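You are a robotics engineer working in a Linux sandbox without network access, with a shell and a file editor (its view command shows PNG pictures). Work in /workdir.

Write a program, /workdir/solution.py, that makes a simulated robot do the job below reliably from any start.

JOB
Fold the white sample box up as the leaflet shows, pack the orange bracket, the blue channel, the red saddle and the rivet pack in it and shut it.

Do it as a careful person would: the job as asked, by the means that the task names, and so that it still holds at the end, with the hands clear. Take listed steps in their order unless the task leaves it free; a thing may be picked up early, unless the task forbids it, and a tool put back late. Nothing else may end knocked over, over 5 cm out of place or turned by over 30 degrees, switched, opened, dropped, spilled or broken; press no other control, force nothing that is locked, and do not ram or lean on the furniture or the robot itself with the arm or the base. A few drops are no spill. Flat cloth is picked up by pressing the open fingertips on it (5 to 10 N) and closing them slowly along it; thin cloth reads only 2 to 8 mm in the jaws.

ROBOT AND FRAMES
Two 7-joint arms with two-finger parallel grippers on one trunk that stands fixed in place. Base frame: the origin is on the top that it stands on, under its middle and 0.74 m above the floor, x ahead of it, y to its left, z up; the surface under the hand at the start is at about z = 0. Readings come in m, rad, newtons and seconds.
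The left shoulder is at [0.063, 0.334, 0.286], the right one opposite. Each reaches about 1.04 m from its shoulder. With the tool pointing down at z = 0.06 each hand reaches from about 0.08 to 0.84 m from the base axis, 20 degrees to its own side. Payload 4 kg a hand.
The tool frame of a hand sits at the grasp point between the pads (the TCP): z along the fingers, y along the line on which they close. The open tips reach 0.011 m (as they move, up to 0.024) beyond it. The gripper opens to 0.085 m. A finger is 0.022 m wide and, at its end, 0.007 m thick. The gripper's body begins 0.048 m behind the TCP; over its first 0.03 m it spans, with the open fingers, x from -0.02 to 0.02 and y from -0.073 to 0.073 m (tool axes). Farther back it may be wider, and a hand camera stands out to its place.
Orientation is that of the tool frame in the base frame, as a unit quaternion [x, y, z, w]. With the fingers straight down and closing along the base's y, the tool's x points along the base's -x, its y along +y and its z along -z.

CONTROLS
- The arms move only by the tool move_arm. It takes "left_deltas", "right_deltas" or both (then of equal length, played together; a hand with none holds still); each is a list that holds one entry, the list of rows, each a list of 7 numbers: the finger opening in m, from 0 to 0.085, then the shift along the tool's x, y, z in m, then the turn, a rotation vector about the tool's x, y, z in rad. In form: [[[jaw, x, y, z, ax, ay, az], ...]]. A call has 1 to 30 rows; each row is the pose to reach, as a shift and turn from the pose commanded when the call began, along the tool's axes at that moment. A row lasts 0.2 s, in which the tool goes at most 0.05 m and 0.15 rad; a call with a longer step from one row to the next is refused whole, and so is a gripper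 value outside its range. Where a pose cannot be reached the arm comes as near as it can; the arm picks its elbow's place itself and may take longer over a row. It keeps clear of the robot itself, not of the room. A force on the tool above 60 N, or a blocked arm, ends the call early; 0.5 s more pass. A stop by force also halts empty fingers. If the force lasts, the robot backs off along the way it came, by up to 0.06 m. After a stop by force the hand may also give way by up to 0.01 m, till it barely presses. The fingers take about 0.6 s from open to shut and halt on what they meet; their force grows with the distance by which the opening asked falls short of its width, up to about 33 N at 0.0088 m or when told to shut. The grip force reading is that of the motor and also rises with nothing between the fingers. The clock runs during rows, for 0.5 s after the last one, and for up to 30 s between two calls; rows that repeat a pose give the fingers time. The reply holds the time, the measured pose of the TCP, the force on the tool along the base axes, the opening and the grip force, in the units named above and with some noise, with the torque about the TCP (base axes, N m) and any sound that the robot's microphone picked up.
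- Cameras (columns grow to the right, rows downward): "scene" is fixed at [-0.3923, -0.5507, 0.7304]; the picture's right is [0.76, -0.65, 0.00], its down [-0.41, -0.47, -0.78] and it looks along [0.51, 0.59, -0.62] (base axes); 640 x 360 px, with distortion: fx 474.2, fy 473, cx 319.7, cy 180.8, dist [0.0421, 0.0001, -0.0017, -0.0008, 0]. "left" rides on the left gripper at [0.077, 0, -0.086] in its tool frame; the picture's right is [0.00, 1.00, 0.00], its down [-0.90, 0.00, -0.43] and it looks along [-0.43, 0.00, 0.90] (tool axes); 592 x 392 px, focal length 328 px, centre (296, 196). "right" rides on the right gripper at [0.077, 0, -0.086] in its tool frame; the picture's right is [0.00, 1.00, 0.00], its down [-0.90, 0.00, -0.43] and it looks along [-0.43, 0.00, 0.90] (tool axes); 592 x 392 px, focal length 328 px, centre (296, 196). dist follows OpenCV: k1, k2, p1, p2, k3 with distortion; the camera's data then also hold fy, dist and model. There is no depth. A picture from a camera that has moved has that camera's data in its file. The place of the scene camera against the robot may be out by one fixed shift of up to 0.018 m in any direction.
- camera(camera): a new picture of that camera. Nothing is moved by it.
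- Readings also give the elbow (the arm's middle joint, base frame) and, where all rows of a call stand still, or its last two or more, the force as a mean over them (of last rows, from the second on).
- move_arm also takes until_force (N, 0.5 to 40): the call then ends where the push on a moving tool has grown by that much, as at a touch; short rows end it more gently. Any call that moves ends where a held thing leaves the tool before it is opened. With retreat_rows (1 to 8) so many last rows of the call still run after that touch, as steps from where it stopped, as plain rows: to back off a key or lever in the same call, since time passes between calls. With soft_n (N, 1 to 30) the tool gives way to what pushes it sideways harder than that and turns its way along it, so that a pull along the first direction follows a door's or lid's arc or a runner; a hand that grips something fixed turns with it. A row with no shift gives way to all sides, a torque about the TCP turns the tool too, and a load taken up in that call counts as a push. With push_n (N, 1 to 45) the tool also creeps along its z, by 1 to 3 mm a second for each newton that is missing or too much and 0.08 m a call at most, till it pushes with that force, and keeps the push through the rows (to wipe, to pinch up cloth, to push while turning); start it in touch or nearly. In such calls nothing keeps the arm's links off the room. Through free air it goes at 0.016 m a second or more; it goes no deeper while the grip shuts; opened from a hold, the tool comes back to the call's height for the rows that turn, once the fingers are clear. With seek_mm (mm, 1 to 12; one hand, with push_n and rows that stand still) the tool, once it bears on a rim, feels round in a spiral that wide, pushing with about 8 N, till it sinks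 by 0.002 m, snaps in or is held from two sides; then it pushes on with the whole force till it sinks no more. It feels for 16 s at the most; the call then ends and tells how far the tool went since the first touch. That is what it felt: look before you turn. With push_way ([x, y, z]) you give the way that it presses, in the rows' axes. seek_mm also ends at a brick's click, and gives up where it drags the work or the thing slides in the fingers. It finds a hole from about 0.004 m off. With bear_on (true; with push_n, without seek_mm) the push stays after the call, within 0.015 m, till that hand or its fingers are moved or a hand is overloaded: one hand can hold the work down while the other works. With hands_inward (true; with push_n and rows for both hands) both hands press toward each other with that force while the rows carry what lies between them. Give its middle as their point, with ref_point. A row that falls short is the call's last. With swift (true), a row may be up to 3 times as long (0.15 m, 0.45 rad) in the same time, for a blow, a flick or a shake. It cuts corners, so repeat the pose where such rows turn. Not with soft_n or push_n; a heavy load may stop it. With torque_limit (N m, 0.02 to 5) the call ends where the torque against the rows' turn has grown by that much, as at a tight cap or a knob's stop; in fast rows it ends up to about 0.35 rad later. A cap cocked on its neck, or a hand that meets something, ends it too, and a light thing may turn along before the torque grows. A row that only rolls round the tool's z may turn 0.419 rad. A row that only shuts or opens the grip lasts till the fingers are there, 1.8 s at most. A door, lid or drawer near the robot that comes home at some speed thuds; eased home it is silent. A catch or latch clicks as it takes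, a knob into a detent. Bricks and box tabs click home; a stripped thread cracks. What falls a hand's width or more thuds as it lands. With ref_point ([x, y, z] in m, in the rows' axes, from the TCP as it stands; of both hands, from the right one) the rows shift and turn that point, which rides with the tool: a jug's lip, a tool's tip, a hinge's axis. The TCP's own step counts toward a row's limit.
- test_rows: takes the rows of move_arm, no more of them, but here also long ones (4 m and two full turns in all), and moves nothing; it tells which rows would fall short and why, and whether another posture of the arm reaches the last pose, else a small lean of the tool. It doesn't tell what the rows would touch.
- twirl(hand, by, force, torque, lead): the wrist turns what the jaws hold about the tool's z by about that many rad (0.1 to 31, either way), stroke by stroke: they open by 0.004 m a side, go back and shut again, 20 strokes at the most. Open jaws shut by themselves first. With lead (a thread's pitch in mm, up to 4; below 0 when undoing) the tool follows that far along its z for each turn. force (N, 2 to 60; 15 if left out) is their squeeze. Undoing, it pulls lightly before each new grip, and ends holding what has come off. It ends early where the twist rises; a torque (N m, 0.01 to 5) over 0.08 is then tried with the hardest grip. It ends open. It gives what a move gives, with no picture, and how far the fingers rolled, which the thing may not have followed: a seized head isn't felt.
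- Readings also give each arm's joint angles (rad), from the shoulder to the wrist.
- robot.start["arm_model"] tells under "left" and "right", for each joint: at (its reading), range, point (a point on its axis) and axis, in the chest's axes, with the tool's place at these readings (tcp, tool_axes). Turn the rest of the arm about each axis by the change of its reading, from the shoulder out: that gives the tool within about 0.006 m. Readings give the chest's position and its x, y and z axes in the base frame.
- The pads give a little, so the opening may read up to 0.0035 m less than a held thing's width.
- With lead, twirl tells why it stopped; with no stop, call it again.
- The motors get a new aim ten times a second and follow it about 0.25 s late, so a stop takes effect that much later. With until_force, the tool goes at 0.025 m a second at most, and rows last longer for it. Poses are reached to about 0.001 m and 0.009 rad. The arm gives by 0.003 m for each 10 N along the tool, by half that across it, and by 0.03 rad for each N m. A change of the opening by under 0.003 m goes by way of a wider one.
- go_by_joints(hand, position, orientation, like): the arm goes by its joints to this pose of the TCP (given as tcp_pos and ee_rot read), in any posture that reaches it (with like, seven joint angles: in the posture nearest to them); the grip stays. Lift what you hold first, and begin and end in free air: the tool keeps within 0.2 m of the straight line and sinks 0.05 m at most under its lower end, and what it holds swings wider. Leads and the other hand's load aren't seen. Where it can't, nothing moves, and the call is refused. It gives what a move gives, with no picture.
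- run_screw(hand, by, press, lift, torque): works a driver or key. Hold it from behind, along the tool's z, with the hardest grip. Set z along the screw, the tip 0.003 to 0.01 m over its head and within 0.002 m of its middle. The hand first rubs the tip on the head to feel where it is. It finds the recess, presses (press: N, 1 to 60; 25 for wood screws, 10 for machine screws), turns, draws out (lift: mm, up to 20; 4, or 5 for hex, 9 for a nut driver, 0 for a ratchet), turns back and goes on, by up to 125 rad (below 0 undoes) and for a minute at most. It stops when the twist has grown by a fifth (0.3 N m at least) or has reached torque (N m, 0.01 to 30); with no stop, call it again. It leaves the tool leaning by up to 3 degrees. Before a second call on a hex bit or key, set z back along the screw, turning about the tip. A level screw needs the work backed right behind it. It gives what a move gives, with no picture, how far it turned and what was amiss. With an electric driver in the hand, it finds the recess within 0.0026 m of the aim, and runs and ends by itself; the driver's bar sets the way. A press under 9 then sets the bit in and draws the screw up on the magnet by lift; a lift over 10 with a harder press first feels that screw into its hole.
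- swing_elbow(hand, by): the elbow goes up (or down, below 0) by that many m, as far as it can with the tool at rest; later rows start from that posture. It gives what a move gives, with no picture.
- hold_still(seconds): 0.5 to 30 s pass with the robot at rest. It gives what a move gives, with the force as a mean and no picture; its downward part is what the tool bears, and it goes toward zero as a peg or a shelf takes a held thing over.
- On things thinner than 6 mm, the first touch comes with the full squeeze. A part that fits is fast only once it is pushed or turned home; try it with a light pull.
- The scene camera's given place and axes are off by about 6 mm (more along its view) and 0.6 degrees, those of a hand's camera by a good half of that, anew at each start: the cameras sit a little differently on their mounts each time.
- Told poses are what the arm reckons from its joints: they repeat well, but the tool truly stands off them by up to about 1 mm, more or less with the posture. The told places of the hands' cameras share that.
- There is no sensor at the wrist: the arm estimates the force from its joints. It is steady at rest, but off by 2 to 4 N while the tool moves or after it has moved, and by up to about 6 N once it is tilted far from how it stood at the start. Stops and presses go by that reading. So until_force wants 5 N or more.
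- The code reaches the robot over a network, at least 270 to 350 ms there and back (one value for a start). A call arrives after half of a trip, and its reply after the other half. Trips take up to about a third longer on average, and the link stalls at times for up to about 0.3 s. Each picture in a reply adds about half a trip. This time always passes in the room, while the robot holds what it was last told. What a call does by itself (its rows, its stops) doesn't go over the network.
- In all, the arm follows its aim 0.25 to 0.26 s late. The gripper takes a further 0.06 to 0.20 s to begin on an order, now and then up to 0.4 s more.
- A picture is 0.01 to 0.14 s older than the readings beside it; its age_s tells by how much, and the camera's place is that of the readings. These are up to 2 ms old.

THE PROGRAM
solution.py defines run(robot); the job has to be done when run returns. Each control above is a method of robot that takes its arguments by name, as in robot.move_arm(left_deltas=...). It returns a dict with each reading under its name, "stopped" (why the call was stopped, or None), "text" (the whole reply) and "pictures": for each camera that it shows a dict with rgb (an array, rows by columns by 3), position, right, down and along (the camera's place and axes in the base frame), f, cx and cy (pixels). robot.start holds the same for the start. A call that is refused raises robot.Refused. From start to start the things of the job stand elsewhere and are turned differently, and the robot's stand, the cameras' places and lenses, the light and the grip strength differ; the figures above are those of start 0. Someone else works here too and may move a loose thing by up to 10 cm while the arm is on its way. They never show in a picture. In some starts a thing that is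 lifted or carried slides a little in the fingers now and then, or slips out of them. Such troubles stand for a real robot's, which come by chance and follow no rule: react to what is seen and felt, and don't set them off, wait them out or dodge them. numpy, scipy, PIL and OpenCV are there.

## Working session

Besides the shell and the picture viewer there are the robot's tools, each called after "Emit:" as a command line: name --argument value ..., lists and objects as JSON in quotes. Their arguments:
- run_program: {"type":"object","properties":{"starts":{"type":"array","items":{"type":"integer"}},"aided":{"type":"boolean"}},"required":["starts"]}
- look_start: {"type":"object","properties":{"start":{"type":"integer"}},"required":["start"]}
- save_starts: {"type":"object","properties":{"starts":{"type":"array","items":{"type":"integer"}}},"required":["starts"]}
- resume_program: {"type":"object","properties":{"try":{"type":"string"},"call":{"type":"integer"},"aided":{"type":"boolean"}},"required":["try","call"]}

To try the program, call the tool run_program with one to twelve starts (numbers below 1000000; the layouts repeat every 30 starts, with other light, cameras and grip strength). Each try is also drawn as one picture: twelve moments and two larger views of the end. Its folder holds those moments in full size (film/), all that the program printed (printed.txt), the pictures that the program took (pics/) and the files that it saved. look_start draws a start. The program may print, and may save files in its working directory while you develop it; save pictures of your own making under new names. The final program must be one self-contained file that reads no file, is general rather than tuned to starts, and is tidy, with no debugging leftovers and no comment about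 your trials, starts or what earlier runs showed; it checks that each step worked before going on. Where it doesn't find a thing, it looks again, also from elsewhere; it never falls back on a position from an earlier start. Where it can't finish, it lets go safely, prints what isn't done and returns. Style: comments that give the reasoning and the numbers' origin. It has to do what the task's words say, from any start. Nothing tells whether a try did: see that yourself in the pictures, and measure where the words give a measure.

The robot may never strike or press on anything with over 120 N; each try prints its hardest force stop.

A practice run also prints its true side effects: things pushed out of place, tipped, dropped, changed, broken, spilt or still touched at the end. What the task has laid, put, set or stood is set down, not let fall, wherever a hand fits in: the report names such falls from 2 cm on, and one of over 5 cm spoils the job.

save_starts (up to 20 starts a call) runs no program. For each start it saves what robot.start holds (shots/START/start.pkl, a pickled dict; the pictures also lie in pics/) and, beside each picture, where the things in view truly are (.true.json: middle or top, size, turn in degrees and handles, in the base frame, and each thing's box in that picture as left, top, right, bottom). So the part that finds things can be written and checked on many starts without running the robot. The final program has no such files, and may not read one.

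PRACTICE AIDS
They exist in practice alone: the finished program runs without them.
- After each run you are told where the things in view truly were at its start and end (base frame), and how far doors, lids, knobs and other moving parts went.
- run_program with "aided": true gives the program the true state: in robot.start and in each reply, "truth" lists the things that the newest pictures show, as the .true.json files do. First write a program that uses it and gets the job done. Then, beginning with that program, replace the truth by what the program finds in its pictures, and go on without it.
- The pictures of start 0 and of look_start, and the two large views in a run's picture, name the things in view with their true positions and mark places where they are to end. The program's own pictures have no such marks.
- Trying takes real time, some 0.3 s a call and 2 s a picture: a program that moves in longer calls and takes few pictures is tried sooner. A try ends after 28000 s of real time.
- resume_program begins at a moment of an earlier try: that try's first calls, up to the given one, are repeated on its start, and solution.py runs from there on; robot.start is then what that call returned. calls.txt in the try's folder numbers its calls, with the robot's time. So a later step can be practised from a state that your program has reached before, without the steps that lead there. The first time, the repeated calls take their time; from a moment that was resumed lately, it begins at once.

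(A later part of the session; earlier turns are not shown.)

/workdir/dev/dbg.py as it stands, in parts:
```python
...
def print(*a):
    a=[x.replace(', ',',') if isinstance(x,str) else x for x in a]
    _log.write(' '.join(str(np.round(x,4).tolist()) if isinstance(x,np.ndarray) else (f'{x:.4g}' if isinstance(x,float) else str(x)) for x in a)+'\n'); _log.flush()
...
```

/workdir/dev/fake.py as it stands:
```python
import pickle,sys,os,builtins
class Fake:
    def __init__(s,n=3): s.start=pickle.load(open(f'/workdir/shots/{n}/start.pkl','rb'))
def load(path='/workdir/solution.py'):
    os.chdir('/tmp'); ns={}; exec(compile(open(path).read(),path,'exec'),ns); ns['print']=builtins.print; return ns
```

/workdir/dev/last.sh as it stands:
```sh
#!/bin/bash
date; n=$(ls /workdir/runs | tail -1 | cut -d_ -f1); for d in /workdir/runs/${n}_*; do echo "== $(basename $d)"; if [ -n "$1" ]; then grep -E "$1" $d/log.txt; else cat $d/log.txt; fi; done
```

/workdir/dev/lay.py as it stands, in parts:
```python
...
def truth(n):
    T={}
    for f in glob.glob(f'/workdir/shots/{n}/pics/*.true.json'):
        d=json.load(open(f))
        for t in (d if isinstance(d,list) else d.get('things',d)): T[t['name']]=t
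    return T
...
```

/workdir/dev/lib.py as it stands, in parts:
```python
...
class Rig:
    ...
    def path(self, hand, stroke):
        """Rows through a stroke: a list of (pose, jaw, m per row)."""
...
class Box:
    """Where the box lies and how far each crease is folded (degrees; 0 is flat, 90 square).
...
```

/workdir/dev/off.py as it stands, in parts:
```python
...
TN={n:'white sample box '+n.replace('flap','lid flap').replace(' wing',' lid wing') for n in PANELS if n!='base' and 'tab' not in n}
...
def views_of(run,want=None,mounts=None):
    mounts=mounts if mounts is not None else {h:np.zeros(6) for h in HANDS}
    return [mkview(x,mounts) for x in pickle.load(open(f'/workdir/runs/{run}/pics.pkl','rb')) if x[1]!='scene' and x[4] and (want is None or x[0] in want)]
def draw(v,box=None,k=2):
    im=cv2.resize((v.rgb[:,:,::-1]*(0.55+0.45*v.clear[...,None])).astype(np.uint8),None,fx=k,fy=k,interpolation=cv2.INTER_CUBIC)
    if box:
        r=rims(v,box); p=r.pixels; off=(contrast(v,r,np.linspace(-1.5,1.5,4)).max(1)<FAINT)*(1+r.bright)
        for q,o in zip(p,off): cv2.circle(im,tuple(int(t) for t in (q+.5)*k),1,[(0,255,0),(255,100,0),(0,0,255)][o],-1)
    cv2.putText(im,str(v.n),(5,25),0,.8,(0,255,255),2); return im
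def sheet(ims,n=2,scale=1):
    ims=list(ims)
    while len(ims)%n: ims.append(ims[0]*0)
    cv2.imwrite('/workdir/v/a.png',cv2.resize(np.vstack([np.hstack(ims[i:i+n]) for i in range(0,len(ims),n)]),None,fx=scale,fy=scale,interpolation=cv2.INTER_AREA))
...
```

Emit:
run_program --starts '[1,13,19]' --aided true

```text
start 1: the program ran to its end; ended at 1770 s after 629 calls; force stops 0; side effects: none; picture: runs/073_start1/film.png
truly, at the start (base frame, m): white sample box middle [0.209, -0.003, 0.002], turned 103.0 degrees; orange bracket middle [0.211, -0.195, 0.014], turned 158.0 degrees; white sample box inside top [0.208, -0.003, 0.003], turned 103.0 degrees; blue channel middle [0.173, -0.286, 0.012], turned 67.0 degrees; red saddle middle [0.079, 0.242, 0.012], turned 128.0 degrees; rivet pack middle [0.002, -0.183, 0.012], turned -165.0 degrees; white sample box inner wall middle [0.33, 0.025, 0.002], turned to 0.0 degrees (shut 90.0, open 0.0); white sample box wall top middle [0.309, 0.02, 0.002], turned to -0.0 degrees (shut 90.0, open 0.0); white sample box front wall middle [0.286, 0.015, 0.002], turned to -0.0 degrees (shut 90.0, open 0.0); white sample box left front ear middle [0.313, -0.098, 0.002], turned to 0.0 degrees (shut 90.0, open 0.0); white sample box right front ear middle [0.262, 0.128, 0.002], turned to 0.0 degrees (shut 90.0, open 0.0); white sample box left side middle [0.235, -0.116, 0.002], turned to 0.0 degrees (shut 90.0, open 0.0); white sample box right side middle [0.184, 0.111, 0.002], turned to 0.0 degrees (shut 90.0, open 0.0); white sample box back wall middle [0.133, -0.02, 0.002], turned to -0.0 degrees (shut 90.0, open 0.0); white sample box left back ear middle [0.159, -0.133, 0.002], turned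 to 0.0 degrees (shut 90.0, open 0.0); white sample box right back ear middle [0.108, 0.093, 0.002], turned to 0.0 degrees (shut 90.0, open 0.0)
truly, at the end (base frame, m): white sample box middle [0.231, -0.058, 0.002], turned 0.0 degrees; orange bracket middle [0.17, -0.052, 0.017], turned 91.0 degrees; white sample box inside top [0.231, -0.057, 0.003], turned 0.0 degrees; blue channel middle [0.254, -0.056, 0.015], turned 89.0 degrees; red saddle middle [0.295, -0.054, 0.015], turned 1.0 degrees; rivet pack middle [0.212, -0.055, 0.015], turned 90.0 degrees; white sample box lid flap middle [0.23, 0.01, 0.152], turned to -4.0 degrees (shut 90.0, open 0.0); white sample box right lid wing middle [0.322, 0.006, 0.083], turned to 90.2 degrees (shut 90.0, open 0.0); white sample box right front ear middle [0.303, -0.114, 0.021], turned to 89.5 degrees (shut 90.0, open 0.0); white sample box wall top middle [0.231, -0.115, 0.041], turned to 86.4 degrees (shut 90.0, open 0.0); white sample box lid middle [0.23, 0.019, 0.083], turned to 52.9 degrees (shut 90.0, open 0.0); white sample box right side middle [0.327, -0.058, 0.021], turned to 90.6 degrees (shut 90.0, open 0.0); white sample box front wall middle [0.231, -0.118, 0.021], turned to 89.2 degrees (shut 90.0, open 0.0); white sample box inner wall middle [0.231, -0.111, 0.022], turned to 92.5 degrees (shut 90.0, open 0.0); white sample box right back ear middle [0.304, -0.001, 0.021], turned to 86.6 degrees (shut 90.0, open 0.0); white sample box back wall middle [0.23, 0.014, 0.016], turned to 45.9 degrees (shut 90.0, open 0.0)
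truly, parts that move: white sample box inner wall turns from 90 (shut) to 0 (open) degrees: 0 at the start, 0 to 126 on the way, 92.5 at the end; white sample box wall top turns from 90 (shut) to 0 (open) degrees: -0 at the start, -0 to 88.2 on the way, 86.4 at the end; white sample box front wall turns from 90 (shut) to 0 (open) degrees: -0 at the start, -0 to 90.7 on the way, 89.2 at the end; white sample box left front ear turns from 90 (shut) to 0 (open) degrees: 0 at the start, -37.8 to 149.6 on the way, 89.5 at the end; white sample box right front ear turns from 90 (shut) to 0 (open) degrees: 0 at the start, -38.5 to 156.5 on the way, 89.5 at the end; white sample box left side turns from 90 (shut) to 0 (open) degrees: 0 at the start, 0 to 148.2 on the way, 90.8 at the end; white sample box right side turns from 90 (shut) to 0 (open) degrees: 0 at the start, -0.1 to 149.7 on the way, 90.6 at the end; white sample box back wall turns from 90 (shut) to 0 (open) degrees: -0 at the start, -0.7 to 90.8 on the way, 45.9 at the end

start 13: the program ran to its end; ended at 1670 s after 627 calls; force stops 0; side effects: none; picture: runs/073_start13/film.png
truly, at the start (base frame, m): white sample box middle [0.126, 0.162, 0.002], turned -100.0 degrees; orange bracket middle [0.198, 0.414, 0.014], turned 155.0 degrees; white sample box inside top [0.128, 0.162, 0.003], turned -100.0 degrees; blue channel middle [0.366, 0.438, 0.012], turned 152.0 degrees; red saddle middle [0.11, -0.024, 0.012], turned -12.0 degrees; rivet pack middle [0.183, 0.541, 0.012], turned -50.0 degrees; leaflet middle [0.496, 0.138, 0.133], turned -85.0 degrees; duct tape middle [0.54, 0.67, 0.024], turned -90.0 degrees; white sample box lid flap middle [0.344, 0.123, 0.002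], turned to 0.0 degrees (shut 90.0, open 0.0); white sample box right lid wing middle [0.26, 0.031, 0.002], turned to 0.0 degrees (shut 90.0, open 0.0); white sample box lid middle [0.276, 0.136, 0.002], turned to -0.0 degrees (shut 90.0, open 0.0); white sample box right back ear middle [0.183, 0.035, 0.002], turned to 0.0 degrees (shut 90.0, open 0.0); white sample box back wall middle [0.204, 0.149, 0.002], turned to -0.0 degrees (shut 90.0, open 0.0); white sample box left lid wing middle [0.297, 0.24, 0.002], turned to 0.0 degrees (shut 90.0, open 0.0); white sample box left back ear middle [0.223, 0.263, 0.002], turned to 0.0 degrees (shut 90.0, open 0.0); white sample box right side middle [0.106, 0.048, 0.002], turned to 0.0 degrees (shut 90.0, open 0.0)
truly, at the end (base frame, m): white sample box middle [0.251, -0.061, 0.002], turned 0.0 degrees; white sample box inside top [0.251, -0.06, 0.003], turned 0.0 degrees; leaflet middle [0.498, 0.138, 0.133], turned -85.0 degrees; white sample box wall top middle [0.251, -0.117, 0.041], turned to 84.3 degrees (shut 90.0, open 0.0); white sample box right front ear middle [0.324, -0.117, 0.021], turned to 89.5 degrees (shut 90.0, open 0.0); white sample box front wall middle [0.251, -0.121, 0.021], turned to 89.2 degrees (shut 90.0, open 0.0); white sample box inner wall middle [0.251, -0.114, 0.022], turned to 94.6 degrees (shut 90.0, open 0.0); white sample box right lid wing middle [0.343, -0.057, 0.025], turned to 90.3 degrees (shut 90.0, open 0.0); white sample box lid flap middle [0.251, -0.11, 0.022], turned to 86.3 degrees (shut 90.0, open 0.0); white sample box right side middle [0.348, -0.061, 0.021], turned to 89.3 degrees (shut 90.0, open 0.0); white sample box lid middle [0.251, -0.055, 0.039], turned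 to 93.4 degrees (shut 90.0, open 0.0); white sample box back wall middle [0.251, -0.002, 0.021], turned to 88.3 degrees (shut 90.0, open 0.0); white sample box left lid wing middle [0.159, -0.058, 0.025], turned to 91.3 degrees (shut 90.0, open 0.0); white sample box left side middle [0.154, -0.062, 0.021], turned to 89.2 degrees (shut 90.0, open 0.0)
truly, parts that move: white sample box lid flap turns from 90 (shut) to 0 (open) degrees: 0 at the start, 0 to 102.8 on the way, 86.3 at the end; white sample box right lid wing turns from 90 (shut) to 0 (open) degrees: 0 at the start, 0 to 158.8 on the way, 90.3 at the end; white sample box lid turns from 90 (shut) to 0 (open) degrees: -0 at the start, -0.1 to 93.4 on the way, 93.4 at the end; white sample box right back ear turns from 90 (shut) to 0 (open) degrees: 0 at the start, -35.4 to 154.6 on the way, 89.4 at the end; white sample box back wall turns from 90 (shut) to 0 (open) degrees: -0 at the start, -0.2 to 90.7 on the way, 88.3 at the end; white sample box left lid wing turns from 90 (shut) to 0 (open) degrees: 0 at the start, -0.1 to 160.5 on the way, 91.3 at the end; white sample box left back ear turns from 90 (shut) to 0 (open) degrees: 0 at the start, -38.7 to 156.3 on the way, 89.3 at the end; white sample box right side turns from 90 (shut) to 0 (open) degrees: 0 at the start, -0.1 to 148.9 on the way, 89.3 at the end

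start 19: the program ran to its end; ended at 1678 s after 635 calls; force stops 0; side effects: none; picture: runs/073_start19/film.png
truly, at the start (base frame, m): white sample box middle [0.143, 0.038, 0.002], turned -106.0 degrees; orange bracket middle [0.188, 0.302, 0.014], turned 139.0 degrees; white sample box inside top [0.144, 0.038, 0.003], turned -106.0 degrees; blue channel middle [0.191, 0.194, 0.012], turned 10.0 degrees; red saddle middle [0.208, -0.191, 0.012], turned 135.0 degrees; rivet pack middle [0.003, 0.233, 0.012], turned 17.0 degrees; leaflet middle [0.495, 0.032, 0.133], turned -86.0 degrees; duct tape middle [0.54, 0.47, 0.024], turned -90.0 degrees; white sample box lid flap middle [0.355, -0.024, 0.002], turned to 0.0 degrees (shut 90.0, open 0.0); white sample box left lid wing middle [0.321, 0.097, 0.002], turned to 0.0 degrees (shut 90.0, open 0.0); white sample box lid middle [0.289, -0.005, 0.002], turned to -0.0 degrees (shut 90.0, open 0.0); white sample box back wall middle [0.218, 0.016, 0.002], turned to -0.0 degrees (shut 90.0, open 0.0); white sample box left back ear middle [0.25, 0.128, 0.002], turned to 0.0 degrees (shut 90.0, open 0.0); white sample box right lid wing middle [0.261, -0.107, 0.002], turned to 0.0 degrees (shut 90.0, open 0.0); white sample box right back ear middle [0.185, -0.095, 0.002], turned to 0.0 degrees (shut 90.0, open 0.0); white sample box left side middle [0.175, 0.15, 0.002], turned to 0.0 degrees (shut 90.0, open 0.0)
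truly, at the end (base frame, m): white sample box inside top [0.23, -0.053, 0.003], turned 0.0 degrees; white sample box wall top middle [0.23, -0.111, 0.041], turned to 83.7 degrees (shut 90.0, open 0.0); leaflet middle [0.497, 0.031, 0.133], turned -86.0 degrees; white sample box right side middle [0.326, -0.055, 0.021], turned to 91.5 degrees (shut 90.0, open 0.0); white sample box right lid wing middle [0.322, -0.049, 0.023], turned to 89.6 degrees (shut 90.0, open 0.0); white sample box front wall middle [0.23, -0.114, 0.021], turned to 89.3 degrees (shut 90.0, open 0.0); white sample box inner wall middle [0.23, -0.107, 0.022], turned to 95.3 degrees (shut 90.0, open 0.0); white sample box lid flap middle [0.23, -0.102, 0.019], turned to 82.7 degrees (shut 90.0, open 0.0); white sample box lid middle [0.23, -0.048, 0.037], turned to 96.5 degrees (shut 90.0, open 0.0); white sample box back wall middle [0.23, 0.005, 0.021], turned to 87.0 degrees (shut 90.0, open 0.0); white sample box left lid wing middle [0.138, -0.049, 0.023], turned to 90.4 degrees (shut 90.0, open 0.0); white sample box left side middle [0.134, -0.055, 0.021], turned to 89.8 degrees (shut 90.0, open 0.0); duct tape middle [0.54, 0.47, 0.024], turned -90.0 degrees
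truly, parts that move: white sample box lid flap turns from 90 (shut) to 0 (open) degrees: 0 at the start, 0 to 95.9 on the way, 82.7 at the end; white sample box left lid wing turns from 90 (shut) to 0 (open) degrees: 0 at the start, -0.1 to 159.8 on the way, 90.4 at the end; white sample box lid turns from 90 (shut) to 0 (open) degrees: -0 at the start, -0.1 to 96.6 on the way, 96.5 at the end; white sample box back wall turns from 90 (shut) to 0 (open) degrees: -0 at the start, -0.4 to 90.7 on the way, 87 at the end; white sample box left back ear turns from 90 (shut) to 0 (open) degrees: 0 at the start, -33.6 to 155.4 on the way, 89.2 at the end; white sample box right lid wing turns from 90 (shut) to 0 (open) degrees: 0 at the start, 0 to 158.6 on the way, 89.6 at the end; white sample box right back ear turns from 90 (shut) to 0 (open) degrees: 0 at the start, -31 to 149.5 on the way, 89.4 at the end; white sample box left side turns from 90 (shut) to 0 (open) degrees: 0 at the start, 0 to 147.7 on the way, 89.8 at the end
```

```bash
cd /workdir && dev/last.sh "^[A-Z]|Broke|holds|SOUGHT|Trouble|plan|\] [a-z]|Error|TRAVEL|press|POST"
```

```text
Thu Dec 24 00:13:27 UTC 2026
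== 073_start1
SURVEY
SIDES
EARS
   plan r ease 0.42 w26 h51
   plan l ease 0.43 w20 h78
FRONT
ROLL
   plan l ease 0.51 w0 h22
   plan r ease 0.48 w0 hNone
   TRAVEL cost 243
   [245 move_arm] heard: click,click
BACK
WINGS
   plan r ease 0.56 w0 h15
   press r 0.0135 [-2.4, -6.8, 27.4]
PACK
SHUT
   plan l ease 0.58 w2 h1
  (436) swung BW=91 LID=52 FL=37 LW=91 RW=91 [2.0, -1.0, 2.0] l e[0.3,0.1,0.4] F[3,-1,2] r e[-0.1,0.0,5.5] F[-4,2,18]
  (440) 60 BW=91 LID=61 FL=37 LW=91 RW=91 [2.0, -1.0, 2.0] l e[-0.3,-0.0,1.2] F[2,0,4] r e[0.2,-0.1,0.3] F[0,1,-1]
  (443) bent BW=88 LID=65 FL=80 LW=91 [2.0, -1.0, 2.0] l e[1.3,0.6,0.4] F[3,-1,1] r e[-1.7,-0.5,0.5] F[-5,2,1]
  (446) 82 BW=91 LID=73 FL=94 [2.0, -1.0, 1.0] l e[2.2,-0.0,10.4] F[12,3,27] r e[-2.6,-0.1,0.6] F[-6,0,3]
  (449) off BW=91 LID=73 FL=94 LW=91 RW=91 [1.0, -1.0, 1.0] l e[1.6,-0.0,10.3] F[10,3,26] r e[-0.2,1.0,0.6] F[0,1,-1]
  (452) 90 BW=91 LID=73 FL=94 LW=91 RW=91 [0.0, -2.0, 1.0] l e[1.6,-0.3,14.3] F[14,4,36] r e[-0.4,0.9,0.3] F[0,1,-1]
#470 t1291 BOX SOUGHT 244,-83,90 s0.82 e-2.1+0.2-0.3 BW=51/43 LID=13/35 FL=55/54
   plan l ease 0.44 w2 h1
  (477) swung BW=80 LID=67 FL=54 LW=91 RW=90 [3.0, -2.0, 2.0] l e[-0.2,0.0,2.0] F[2,0,4] r e[0.1,-0.0,5.3] F[-2,0,19]
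  (481) 60 BW=83 LID=72 FL=54 LW=91 [3.0, -2.0, 2.0] l e[-0.5,0.0,2.4] F[1,1,4] r e[0.1,0.2,0.2] F[0,0,0]
  (484) bent BW=83 LID=73 FL=81 LW=90 [4.0, -2.0, 2.0] l e[0.3,-0.2,0.1] F[0,-1,0] r e[0.0,-0.5,0.6] F[-1,0,2]
  (487) 82 BW=89 LID=75 FL=93 LW=90 [3.0, -2.0, 1.0] l e[-0.3,-0.3,11.7] F[10,3,28] r e[-1.5,-0.4,0.1] F[-4,2,2]
  (490) off BW=89 LID=75 FL=92 LW=90 RW=90 [3.0, -2.0, 1.0] l e[-1.0,-0.5,11.9] F[8,2,26] r e[-0.6,0.1,-0.1] F[1,0,0]
  (493) 90 BW=91 LID=73 FL=94 LW=90 RW=90 [3.0, -2.0, 1.0] l e[-1.4,-0.7,15.9] F[10,5,37] r e[-0.4,0.1,-0.0] F[0,0,0]
   plan l ease 0.36 w0 h1
  (511) swung BW=85 LID=79 FL=86 [5.0, 0.0, 2.0] l e[-0.2,0.4,0.2] F[0,0,-2] r e[-0.3,0.0,5.1] F[0,1,17]
  (515) 60 BW=85 LID=79 FL=86 LW=90 [5.0, 0.0, 2.0] l e[0.2,0.1,0.4] F[2,-1,-1] r e[0.2,0.1,-0.4] F[0,-1,0]
  (518) bent BW=84 LID=74 FL=69 LW=90 [8.0, 0.0, 2.0] l e[0.6,0.1,1.0] F[1,-1,1] r e[-0.5,0.2,-0.2] F[-1,0,0]
  (521) 82 BW=84 LID=78 FL=51 LW=90 [8.0, 0.0, 1.0] l e[4.1,0.0,13.5] F[18,5,37] r e[-7.3,-0.4,-5.0] F[-21,-3,-7]
  (524) off BW=91 LID=88 FL=-7 LW=88 RW=88 [13.0, 0.0, 2.0] l e[0.7,-0.4,1.3] F[3,0,4] r e[0.4,0.1,-0.3] F[0,1,-1]
  (527) 90 BW=91 LID=88 FL=-6 LW=88 RW=88 [13.0, 0.0, 2.0] l e[0.8,-0.6,3.9] F[5,0,10] r e[0.2,0.5,-0.4] F[-1,0,-1]
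#545 t1501 BOX SOUGHT 242,-77,90 s0.77 e-2.6-0.3-0.2 BW=48/85 LID=19/39 FL=31/-4 LW=91/88 RW=92/88
   plan l ease 0.36 w0 h1
  (552) swung BW=80 LID=68 FL=-4 LW=91 [4.0, -1.0, 2.0] l e[0.1,0.7,2.2] F[2,1,5] r e[-0.4,-0.0,5.5] F[-2,0,22]
  (556) 60 BW=83 LID=73 FL=-4 LW=92 RW=91 [4.0, -1.0, 2.0] l e[-0.7,0.1,2.6] F[1,0,5] r e[-0.0,0.5,-0.1] F[1,-1,1]
  (559) bent BW=84 LID=77 FL=-3 LW=90 RW=90 [19.0, 1.0, 2.0] l e[-0.0,-0.1,0.6] F[2,-1,0] r e[0.6,-0.0,-0.2] F[0,1,0]
  (562) 82 BW=87 LID=88 FL=-38 LW=90 [19.0, 1.0, 2.0] l e[0.7,-0.1,3.6] F[2,-1,7] r e[0.1,-0.0,-0.5] F[-2,2,0]
  (565) off BW=87 LID=92 FL=-8 LW=90 RW=90 [19.0, 1.0, 2.0] l e[0.5,-0.2,1.4] F[1,-1,3] r e[-0.7,-0.1,-0.1] F[1,1,-1]
  (568) 90 BW=88 LID=91 FL=-10 LW=90 RW=90 [19.0, 1.0, 2.0] l e[0.5,-0.3,3.8] F[5,1,11] r e[-0.4,-0.1,-0.1] F[0,0,0]
#587 t1624 BOX SOUGHT 239,-61,92 s0.67 e-2.3+0.6-0.3 BW=45/39 LID=62/54 FL=61/-4 LW=91/90 RS=90/91 RW=92/90
Trouble: the lid does not stay shut
Trouble: a part lies in the way of the box
Trouble: a part lies in the way of the box
FAILED
== 073_start13
SURVEY
   [33 move_arm] stopped in row 9 (right hand): the held thing left the tool; the commanded pose is now the measured one
Broke off a try: stopped in row 9 (right hand): the held thing left the tool; the commanded pose is now the measured one
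   holds False 0.027 0.0145
   [46 move_arm] stopped in row 13 (right hand): the force on the tool changed by as much as was asked; the commanded pose now lies on the row's line,as far along as the tool got
   plan l ease 0.54 w238 h290
SIDES
EARS
   plan r ease 0.59 w26 h51
   press l 0.01 [1.7, -0.2, 35.0]
   press l 0.01 [2.3, 2.3, 32.7]
FRONT
ROLL
   plan l ease 0.51 w0 h22
   plan r ease 0.50 w0 hNone
   TRAVEL cost 240
   [339 move_arm] heard: click,click
BACK
WINGS
   plan r ease 0.59 w0 h15
   plan l ease 0.59 w0 h15
   plan l ease 0.54 w4 h4
   plan l ease 0.41 w4 h4
PACK
   holds False 0.03 0.0177
Broke off a try: the blue channel is not properly between the fingers
   holds False 0.03 0.0177
#480 t1351 blu SOUGHT 430,401,-28 e[2,-5] 0 
   plan l ease 0.25 w396 hNone
   [490 move_arm] stopped in row 13 (left hand): the force on the tool changed by as much as was asked; the commanded pose now lies on the row's line,as far along as the tool got
SHUT
   plan l ease 0.58 w2 h1
  (593) swung BW=91 LID=50 FL=37 LW=91 RW=90 [-1.0, 1.0, 2.0] l e[0.2,0.0,0.7] F[1,-1,6] r e[-0.3,-0.2,5.6] F[-2,2,19]
  (597) 60 BW=91 LID=60 FL=37 LW=91 RW=90 [-1.0, 1.0, 2.0] l e[-0.6,0.0,1.1] F[-1,0,6] r e[0.5,-0.1,0.0] F[0,0,0]
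  (600) bent BW=88 LID=63 FL=88 RW=90 [-1.0, 1.0, 2.0] l e[1.4,0.2,0.3] F[1,-1,5] r e[-0.6,0.0,1.0] F[-2,3,6]
  (603) 82 BW=89 LID=82 FL=103 RW=90 [-1.0, 1.0, 1.0] l e[1.1,0.1,4.8] F[6,1,16] r e[-1.1,-0.2,0.7] F[-3,3,5]
  (606) off BW=89 LID=87 FL=92 LW=91 RW=90 [-1.0, 1.0, 2.0] l e[0.2,-0.1,1.1] F[0,-1,7] r e[-0.7,-0.2,-0.1] F[1,2,1]
  (609) 90 BW=89 LID=92 FL=88 LW=91 RW=90 [-1.0, 1.0, 2.0] l e[0.3,0.3,1.7] F[1,0,8] r e[-0.7,-0.2,-0.4] F[0,1,1]
END
== 073_start19
SURVEY
   plan l ease 0.54 w213 h145
SIDES
EARS
   plan r ease 0.51 w26 h51
FRONT
   plan r ease 0.59 w0 h2
ROLL
   plan l ease 0.51 w0 h22
   plan r ease 0.48 w0 hNone
   TRAVEL cost 242
   [342 move_arm] heard: click,click
BACK
WINGS
   plan r ease 0.55 w0 h15
   plan l ease 0.53 w0 h15
   plan l ease 0.57 w4 h4
PACK
   plan r ease 0.06 w17 hNone
   [489 move_arm] right hand out of reach,approached as far as the arm can: row 7 (row 7: the arm would meet the other arm; short by 0.016 m and 0.0 rad)
Broke off a try: a pose is out of reach
   plan r ease 0.09 w10 hNone
   TRAVEL cost 29
SHUT
   plan l ease 0.58 w2 h1
  (561) swung BW=91 LID=50 FL=39 LW=91 RW=90 [-1.0, -1.0, 2.0] l e[0.3,-0.4,1.1] F[4,-2,3] r e[-0.3,-0.2,5.6] F[-2,1,17]
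  (565) 60 BW=91 LID=60 FL=39 LW=91 RW=90 [-1.0, -1.0, 2.0] l e[-0.2,-0.0,0.7] F[3,-2,3] r e[0.2,0.2,0.3] F[1,-1,0]
  (568) bent BW=87 LID=66 FL=90 LW=91 [-0.0, -1.0, 2.0] l e[0.7,-0.0,0.0] F[4,-3,1] r e[-0.8,-0.1,1.3] F[-1,-1,2]
  (571) 82 BW=87 LID=86 FL=93 LW=91 [-0.0, -1.0, 1.0] l e[1.8,-0.2,4.1] F[8,0,11] r e[-1.3,-0.3,0.9] F[-2,-1,5]
  (574) off BW=87 LID=89 FL=89 LW=91 RW=90 [-1.0, -1.0, 2.0] l e[-0.1,0.0,1.2] F[3,-2,4] r e[-0.7,0.4,0.3] F[2,-2,-1]
  (577) 90 BW=88 LID=94 FL=86 LW=91 RW=90 [-1.0, -0.0, 2.0] l e[-0.6,-0.1,1.6] F[4,-2,5] r e[-0.7,0.2,-0.0] F[2,-1,0]
Trouble: a wing of the lid is outside
Trouble: a wing of the lid is outside
END
```

```bash
cd /workdir && cat dev/src/45_sight.py; sed -n 60,138p dev/src/40_box.py; cat dev/off.py v/show.py
```

```text
# ---------------------------------------------------------------- seeing

CELL = 0.004                                # m; the table is mapped in such squares
MAP_FROM, MAP_SIZE = np.array([-0.3, -0.7]), (250, 350)
MAP = np.dstack([*(np.mgrid[:MAP_SIZE[0], :MAP_SIZE[1]] * CELL + MAP_FROM[:, None, None]), np.zeros(MAP_SIZE)])
BROWN = np.array([0.42, 0.326, 0.254])      # the table's shares of red, green and blue where the card is grey
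FAINT = 0.17                                # contrast; white on brown gives about 0.7, a crease's shadow 0.1


def cell_of(points):
    """The map's index of places, as a pair of arrays."""
    index = np.rint((np.asarray(points)[..., :2] - MAP_FROM) / CELL).astype(int)
    return tuple(np.moveaxis(np.clip(index, 0, np.subtract(MAP_SIZE, 1)), -1, 0))


def nudge(six):
    return pose(six[:3], Rotation.from_rotvec(six[3:]).as_matrix())


def hues(rgb):
    """A picture's hues in degrees, its saturations, and where it has the table's colour."""
    hue, colour, _ = cv2.split(cv2.cvtColor(cv2.GaussianBlur(rgb, (0, 0), 0.8), cv2.COLOR_RGB2HSV))
    return wrap(hue - 100) + 100, colour, (colour > 0.22) & (colour < 0.62) & (np.abs(hue - 26) < 14)


class View:
    """A hand camera's picture, with the robot itself masked out."""

    def __init__(self, hand, picture, mounts, tool, jaw, balls):
        self.hand, self.mounts = hand, mounts
        self.told = pose(picture["position"], np.transpose([picture[k] for k in ("right", "down", "along")]))
        self.focal, self.middle = picture["f"], np.array([picture["cx"], picture["cy"]]) - 0.5
        # Each camera has its own colour cast, warm on average; the table's known brown takes it out.
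        rgb = np.float32(picture["rgb"] / np.array([1.04, 1, 0.93]))
        browns = rgb[hues(rgb)[2]]
        if len(browns) > 5000:
            rgb *= BROWN / np.median(browns / np.maximum(browns.sum(1, keepdims=True), 1), 0)
        hue, self.colour, table = hues(rgb)
        self.hue, self.table = hue, np.float32(table)
        # Both the table and the card's cut edges are brown, so blue, and blue over red, set the
        # white faces off from them; the logarithm makes that contrast the same in light and shade.
        red, _, blue = cv2.split(cv2.GaussianBlur(rgb, (0, 0), 0.6))
        self.white = 0.7 * np.log((blue + 10) * (blue + 3) / (red + 3))
        self.clear = np.ones(hue.shape, np.float32)
        self.clear[290:] = 0        # the gripper's links fill the rows below
        for side in (1, -1):
            pad = itertools.product((-0.013, 0.0125), side * (jaw / 2 + np.array([-0.003, 0.016])),
                                    (-0.02, tip_length(jaw) + 0.001))
            cv2.fillConvexPoly(self.clear, cv2.convexHull(np.int32(self.pixels(apply(tool, list(pad))))), 0)
        rays = unit(np.dstack([*(np.mgrid[:hue.shape[0], :hue.shape[1]][::-1] - self.middle[:, None, None]),
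                               np.full(hue.shape, self.focal)])) @ self.told[:3, :3].T
        for ball in balls:
            line = ball[:3] - self.told[:3, 3]
            self.clear[rays @ line > np.sqrt(max(line @ line - (ball[3] + 0.008) ** 2, 0))] = 0

    @property
    def camera(self):
        return self.told @ nudge(self.mounts[self.hand])

    def pixels(self, points):
        camera = self.camera
        local = (points - camera[:3, 3]) @ camera[:3, :3]
        return self.middle + self.focal * local[..., :2] / np.maximum(local[..., 2:], 0.001)

    def place(self, pixel, height):
        """The point at a height that a pixel shows."""
        camera = self.camera
        ray = camera[:3, :3] @ [*(pixel - self.middle), self.focal]
        return camera[:3, 3] + ray * (height - camera[2, 3]) / ray[2]


def sample(image, pixels):
    return map_coordinates(image, np.moveaxis(pixels, -1, 0)[::-1], order=1)


def table_map(views, height=0.0):
    """The plane at a height, from above: 1 where table shows there, -1 where it does not, 0 unseen."""
    total, count = 0, 0
    for view in views:
        pixels = view.pixels(MAP + UP * height)
        seen = sample(view.clear, pixels)
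        total, count = total + seen * (2 * sample(view.table, pixels) - 1), count + seen
    return total / np.maximum(count, 1)


def search_box(views, box):
    """Rough places of the box, one for each half turn: table just outside its edges, none just inside."""
    *edges, cut = box.at(np.eye(4)).edges()
    points, outward, normals = (a[cut][::2] for a in edges)
    step = 0.007 * unit((outward - normals) * [1, 1, 0] + 1e-6)
    levels = np.rint(points[:, 2] / 0.02).astype(int)
    maps = {k: np.pad(table_map(views, k * 0.02), 70) for k in set(levels)}
    found = []
    for degrees in range(0, 360, 3):
        score = np.zeros(MAP_SIZE)
        for sign in (1, -1):
            shifts = np.rint(apply(turn(UP, degrees), points + sign * step) / CELL).astype(int) + 70
            for level, (i, j, _) in zip(levels, shifts):
                score += sign * maps[level][i:i + MAP_SIZE[0], j:j + MAP_SIZE[1]]
        found.append((score.max(), *(MAP_FROM + CELL * np.array(np.unravel_index(score.argmax(), MAP_SIZE))), degrees))
    best = max(found)
    rival = max(f for f in found if abs(wrap(f[3] - best[3])) > 90)
    return [box.at(on_table(*f[1:])) for f in (best, rival)]


Rims = collections.namedtuple("Rims", "index face pixels across length bright")


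def bright(face, normal):
    """An outer face that is not turned up gets its light from the table, and may look just as brown."""
    return (face > 0) | (normal[..., 2] > 0.4)


def rims(view, box, names=PANELS):
    """Where a view should show white card next to brown.

    A cut edge has a rim on each face. If the edge is turned toward the camera, the rim on the face
    in view counts, and the other one too where card lies behind it. If it is turned away, only
    the first one does, and like a crease only against the table. Gives the edge points' indices,
    their faces (1 inner, -1 outer) and, in the picture, their places, the directions from white
    to brown and the lengths of edge that they stand for.
    """
    box = box.at(box.frame_for(view.hand))
    points, outward, normals, cut = (np.concatenate([a, a]) for a in box.edges(names))
    index, face = np.arange(len(points)) % (len(points) // 2), np.repeat([1, -1], len(points) // 2)
    normals = normals * face[:, None]
    points = points + normals * HALF * MM
    eye = view.camera[:3, 3]
    toward = unit(eye - points)
    face_shown, edge_shown = (normals * toward).sum(1), (outward * toward).sum(1)
    brown = unit(outward * face_shown[:, None] - normals * edge_shown[:, None])
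    hidden, backed = box.sight(eye, points - brown * 2 * MM)
    covered, on_card = box.sight(eye, points + brown * 3 * MM)
    pixels = view.pixels(points)
    valid = np.where(cut & (edge_shown > 0.45), backed, (face_shown > 0.3) & ~on_card & ~covered)
    valid &= ~hidden & (sample(view.clear, pixels) > 0.99)
    along = view.pixels(points + np.cross(normals, outward) * 5 * MM) - pixels + 1e-9
    across = unit(along)[:, ::-1] * [1, -1]
    across *= np.sign(((view.pixels(points + brown * MM) - pixels) * across).sum(1))[:, None]
    return Rims(*(a[valid] for a in (index, face, pixels, across, np.hypot(*along.T), bright(face, normals) | (face_shown < 0))))


def contrast(view, rim, offsets):
    """The fall from white to brown at offsets across rims, averaged a little along them."""
    across = rim.across[:, None]
    places = rim.pixels[:, None] + offsets[:, None] * across
    places = places + np.array([-2, 0, 2])[:, None, None, None] * (across[..., ::-1] * [1, -1])
    clear = (sample(view.clear, places - across) * sample(view.clear, places + across)).min(0) > 0.99
    return (sample(view.white, places - across) - sample(view.white, places + across)).mean(0) * clear


def match_rims(view, box, reach, names):
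    """Like rims, but moved to the edges that the picture shows within reach of them."""
    rim, offsets = rims(view, box, names), np.arange(-reach, reach + 0.1, 0.25)
    falls = contrast(view, rim, offsets)
    off = offsets[(falls * (1 - 0.3 * np.abs(offsets) / reach)).argmax(1)]
    return Rims(*(a[falls.max(1) > FAINT] for a in rim._replace(pixels=rim.pixels + off[:, None] * rim.across)))


def rim_falls(views, box, names=PANELS):
    """The contrast at each rim that the views should show clearly, or do show, and its length in pixels."""
    falls, lengths, sure = np.hstack([(contrast(view, rim, np.linspace(-1.5, 1.5, 4)).max(1), rim.length, rim.bright)
                                      for view in views for rim in [rims(view, box, names)]])
    return np.array([falls, lengths])[:, (sure > 0) | (falls > FAINT)]


def fit_box(views, box, creases=(), calibrate=False, names=PANELS):
    """Fits the box's place and the given creases to the pictures, and the cameras' mounts if asked.

    Gives the box and the share of its rims that the pictures show where they should be.
    """
    def build(x):
        if calibrate:
            views[0].mounts.update(zip(HANDS, x[-12:].reshape(2, 6) * MM))
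        return Box(box.frame @ on_table(x[0] * MM, x[1] * MM, x[2]), box.angles, MM * np.append(x[3:5], 0)).folded(
            {name: box.angles[name] + change for name, change in zip(creases, x[5:])})

    def misses(x):
        trial = build(x)
        points, _, normals, _ = trial.edges(names)
        off = np.concatenate([
            ((view.pixels(points[i] + normals[i] * face[:, None] * HALF * MM + SIDE[view.hand] * trial.split)
              - pixels) * across).sum(1) for view, (i, face, pixels, across, *_) in zip(views, matches)])
        # A miss counts as no more than a third of the reach, so that a wrongly matched rim does not pull.
        return np.concatenate([off / np.hypot(1, 3 * off / reach), x / spread])

    # What the pictures leave open stays as it was: mm and degrees, then mm and mrad of the mounts.
    spread = np.array([20, 20, 10, 0.3, 0.3] + [4] * len(creases) + [8, 8, 8, 15, 15, 15] * 2 * calibrate)
    x = np.zeros(len(spread))
    for reach in (10, 5, 3):
        matches = [match_rims(view, build(x), reach, names) for view in views]
        x = least_squares(misses, x, max_nfev=12).x
    falls, _ = rim_falls(views, build(x), names)
    return build(x), (falls > FAINT).sum() / max(len(falls), 40)


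def support(views, box, names=PANELS):
    """How well the pictures bear a box out: by the rims of the named panels, and by what its card covers.

    A pixel of rim counts 1, or -1 where it is missing; ten pixels of table under the card also count -1.
    """
    falls, lengths = rim_falls(views, box, names)
    total = np.clip(falls / FAINT - 1, -1, 1) @ lengths
    for view in views:
        shown = np.zeros((2, *view.clear.shape), np.uint8)      # shaded and bright faces
        for name, place in box.places.items():
            corners = apply(place, np.insert(PANELS[name].corners, 2, HALF * MM, 1))
            face = np.sign((view.told[:3, 3] - corners[0]) @ place[:3, 2])
            cv2.fillConvexPoly(shown[int(bright(face, face * place[:3, 2]))], np.int32(view.pixels(corners)), 1)
        total += np.sum(view.clear * np.where(view.table, -0.1 * (shown[1] > shown[0]), 0.03 * shown.max(0)))
    return total


def fit_folding(views, box, foldings):
    """Fits a box whose creases are near one of the foldings (sets of angles); gives what fit_box gives."""
    moving = []
    for name, panel in PANELS.items():
        if name in foldings[0] or panel.parent in moving:
            moving.append(name)
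    if "base" not in moving:
        box, share = fit_box(views, box, names=[name for name in PANELS if name not in moving])
    if not moving:
        return box, share
    trials = sorted(map(box.folded, foldings), key=lambda trial: -support(views, trial, moving))
    creases = [name for name in foldings[0] if name != "wall top"]      # too narrow for its angle to show
    return max((fit_box(views, trial, creases) for trial in trials[:2 + len(trials) // 100]),
               key=lambda fit: support(views, fit[0]))


        tip = 104.3 - 1.4 * end
        ear = [(EAR_AT, 99), (tip, 99), (tip, 123.3), (85.3 - end, 133.3), (EAR_AT, 133.3)]
        panels[name] = Panel(SIDES[s], (EAR_AT * end, 116 * s, 90 - 90 * end), np.multiply(ear, (end, s)))
    return panels


PANELS = make_panels()


def on_blank(points):
    return np.any([panel.covers(points) for panel in PANELS.values()], 0)


def outline(name):
    """Points every 5 mm round a panel, the outward direction at each, and whether the card is cut there."""
    panel, points, outward = PANELS[name], [], []
    for corner, run, normal in zip(panel.corners, panel.runs, panel.normals):
        n = int(np.linalg.norm(run) / 0.005)
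        points += [[*(corner + run * (k + 0.5) / n), HALF * MM] for k in range(n)]
        outward += [[*normal, 0]] * n
    points, outward = np.array(points), np.array(outward)
    return points, outward, ~on_blank(points + outward * MM)


OUTLINES = {name: outline(name) for name in PANELS}


class Box:
    """Where the box lies and how far each crease is folded (degrees; 0 is flat, 90 square).

    The angle of the base is its tilt about the back crease. Each arm misjudges its own place by
    about 1 mm, so the left one finds the box shifted by split and the right one by the opposite.
    """

    def __init__(self, frame, angles=None, split=np.zeros(3)):
        self.frame, self.angles, self.split = frame, angles or dict.fromkeys(PANELS, 0.0), split

    def at(self, frame):
        return Box(frame, self.angles, self.split)

    def folded(self, angles):
        return Box(self.frame, {**self.angles, **angles}, self.split)

    def frame_for(self, hand):
        return pose(SIDE[hand] * self.split) @ self.frame

    def places(self):
        """For each panel, the motion from the flat blank to where it is now."""
        places = {}
        for name, panel in PANELS.items():
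            place = places.get(panel.parent, self.frame)
            places[name] = place @ panel.fold(self.angles[name]) if self.angles[name] else place
        return places

    def edges(self, names=PANELS):
        """Points round panels, the outward directions there, the panels' inner normals, and which are cut."""
        sets = [(apply(self.places[n], points), outward @ self.places[n][:3, :3].T,
                 np.tile(self.places[n][:3, 2], (len(cut), 1)), cut) for n in names for points, outward, cut in [OUTLINES[n]]]
        return [np.concatenate(column) for column in zip(*sets)]

    def balls(self, above=0.006):
        """The card above a height, as small balls."""
        balls = np.vstack([moved(self.places[name], panel.balls) for name, panel in PANELS.items()])
        return balls[balls[:, 2] > above]

    def sight(self, eye, points):
        """Tells for each point whether card lies in front of it, and whether card lies behind it."""
        front, behind = np.zeros((2, len(points)), bool)
        reach = np.linalg.norm(points - eye, axis=1)
        for name, place in self.places.items():
            start, ends = ((p - place[:3, 3]) @ place[:3, :3] for p in (eye, points))
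            share = (HALF * MM - start[2]) / (ends[:, 2] - start[2] + 1e-9)
            hit = PANELS[name].covers(start + share[:, None] * (ends - start))
            front |= hit & ((share - 1) * reach < -HALF * MM)
            behind |= hit & ((share - 1) * reach >= -HALF * MM)
        return front, behind


# offline helpers
import sys,pickle,glob,json,time,os
sys.path.insert(0,'/workdir/dev')
src=''.join(open(f).read() for f in sorted(glob.glob('/workdir/dev/src/*.py'))); open('/workdir/dev/lib.py','w').write(src)
from lib import *
from fake import Fake
TN={n:'white sample box '+n.replace('flap','lid flap').replace(' wing',' lid wing') for n in PANELS if n!='base' and 'tab' not in n}
BP=json.load(open('/workdir/dev/boxposes.json'))
def mkview(x,mounts,g=Rig(Fake(3))):
    g.now=x[4]; h=x[1]
    balls=np.vstack([MAST_BALLS,g.arms[other(h)].balls(g.joints(other(h))),g.arms[h].balls(g.joints(h))[len(HAND_BALLS):]]+[a.foot for a in g.arms.values()])
    v=View(h,x[2],mounts,g.tool(h),g.width(h),balls); v.rgb=x[2]['rgb']; v.truth={t['name']:t for t in x[3] or []}; v.n=x[0]; return v
def views_of(run,want=None,mounts=None):
    mounts=mounts if mounts is not None else {h:np.zeros(6) for h in HANDS}
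    return [mkview(x,mounts) for x in pickle.load(open(f'/workdir/runs/{run}/pics.pkl','rb')) if x[1]!='scene' and x[4] and (want is None or x[0] in want)]
def draw(v,box=None,k=2):
    im=cv2.resize((v.rgb[:,:,::-1]*(0.55+0.45*v.clear[...,None])).astype(np.uint8),None,fx=k,fy=k,interpolation=cv2.INTER_CUBIC)
    if box:
        r=rims(v,box); p=r.pixels; off=(contrast(v,r,np.linspace(-1.5,1.5,4)).max(1)<FAINT)*(1+r.bright)
        for q,o in zip(p,off): cv2.circle(im,tuple(int(t) for t in (q+.5)*k),1,[(0,255,0),(255,100,0),(0,0,255)][o],-1)
    cv2.putText(im,str(v.n),(5,25),0,.8,(0,255,255),2); return im
def sheet(ims,n=2,scale=1):
    ims=list(ims)
    while len(ims)%n: ims.append(ims[0]*0)
    cv2.imwrite('/workdir/v/a.png',cv2.resize(np.vstack([np.hstack(ims[i:i+n]) for i in range(0,len(ims),n)]),None,fx=scale,fy=scale,interpolation=cv2.INTER_AREA))
def xyh(F): return [round(float(v),1) for v in (F[0,3]*1000,F[1,3]*1000,heading(F))]
import sys; sys.path.insert(0,'/workdir/dev')
from off import *
# usage: show.py RUN log# ...  (two pictures before each log number with the fitted box)
run=sys.argv[1]; S,G=pickle.load(open(f'/workdir/runs/{run}/states.pkl','rb')); ims=[]
base=int(os.environ.get('BASE',0))
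for n in map(int,sys.argv[2:]):
    s=S[n]; box=Box(s['frame'],s['angles'])
    ims+=[draw(v,box) for v in views_of(run,(n-1-base,n-base),s['mounts'])]
sheet(ims,2,float(os.environ.get('K',0.75)))
```

```bash
cd /workdir && grep -A30 SHUT runs/073_start1/log.txt | grep "^#" ; grep -A30 SHUT runs/073_start19/log.txt | grep "^#"; python3 - <<'E'
import sys; sys.path.insert(0,'/workdir/dev')
from off import *
S,G=pickle.load(open('/workdir/runs/073_start1/states.pkl','rb')); s=S[470]
V=views_of('073_start1',range(455,471),s['mounts'])
for v in V: print(v.n,v.hand,{n:round(v.truth[TN[n]]['now']) for n in ('back wall','lid','flap') if TN[n] in v.truth})
sheet([draw(v,Box(s['frame'],s['angles'])) for v in V[:6]],2,0.6)
E
```

```text
#407 t1132 box 251,-1,-0 s0.82 e-0.6-1.2+0.1 BW=39/43
#415 t1148 box 230,-61,90 s0.80 e-1.4+0.0-0.3 BW=42/43 FL=31/37
#419 t1153 box 230,-60,90 s0.84 e-0.9-0.1-0.3
#427 t1166 box 250,-61,90 s0.78 e-1.3-0.1-0.0
#432 t1186 box 249,-62,90 s0.70 e-2.1+0.9+0.1 FL=37/37
#470 t1291 BOX SOUGHT 244,-83,90 s0.82 e-2.1+0.2-0.3 BW=51/43 LID=13/35 FL=55/54
#474 t1334 box 243,-84,90 s0.70 e-2.5+1.4-0.3 BW=45/34 LID=18/35 FL=60/54
#504 t1388 box 242,-84,90 s0.92 e-1.1-0.0+0.2 BW=81/34 LID=82/79 FL=90/86
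#508 t1409 box 242,-87,90 s0.91 e-4.5-0.2+0.3 BW=77/85 LID=87/79
#532 t1485 box 250,-0,-0 s0.84 e+0.1+0.3-0.6 BW=41/43
#540 t1501 box 230,-61,89 s0.83 e-1.7-0.7-0.0
#544 t1506 box 230,-61,89 s0.83 e-1.6-0.7-0.1
#552 t1519 box 250,-58,89 s0.82 e-0.6-0.9-0.5
#557 t1533 box 249,-57,90 s0.83 e+1.1+0.4-0.3 BW=44/43 FL=9/39
#587 t1586 box 247,-60,90 s0.79 e-2.1+2.7-0.3 BW=83/43 LID=92/95 FL=90/84
#589 t1586 box 246,-60,90 s0.82 e-2.0+3.3-0.3 LW=60/91 RW=75/90
#601 t1612 box 247,-60,90 s0.84 e-1.8+2.1-0.3 BW=83/87 LW=90/91 RW=73/90
#604 t1622 box 247,-60,90 s0.80 e-2.0+2.5-0.4 LID=96/95 RB=85/89
#612 t1636 box 230,-57,90 s0.75 e-1.4+0.6+0.3 LID=101/96 RS=90/92
#614 t1636 box 233,-57,90 s0.80 e-1.7-3.0-0.1 LW=60/91 RW=75/90
#627 t1662 box 228,-56,90 s0.82 e-1.4+1.8+0.1 LW=90/91 RW=77/90
#629 t1662 box 228,-57,90 s0.78 e-1.5+2.3-0.0
457 left {'back wall': 52, 'lid': 42, 'flap': 54}
458 right {'back wall': 52, 'lid': 42, 'flap': 54}
461 left {'lid': 35, 'flap': 54}
462 right {'lid': 35, 'flap': 54}
465 left {'lid': 35, 'flap': 54}
466 right {'lid': 35, 'flap': 54}
469 left {'lid': 35, 'flap': 54}
470 right {'lid': 35, 'flap': 54}
```

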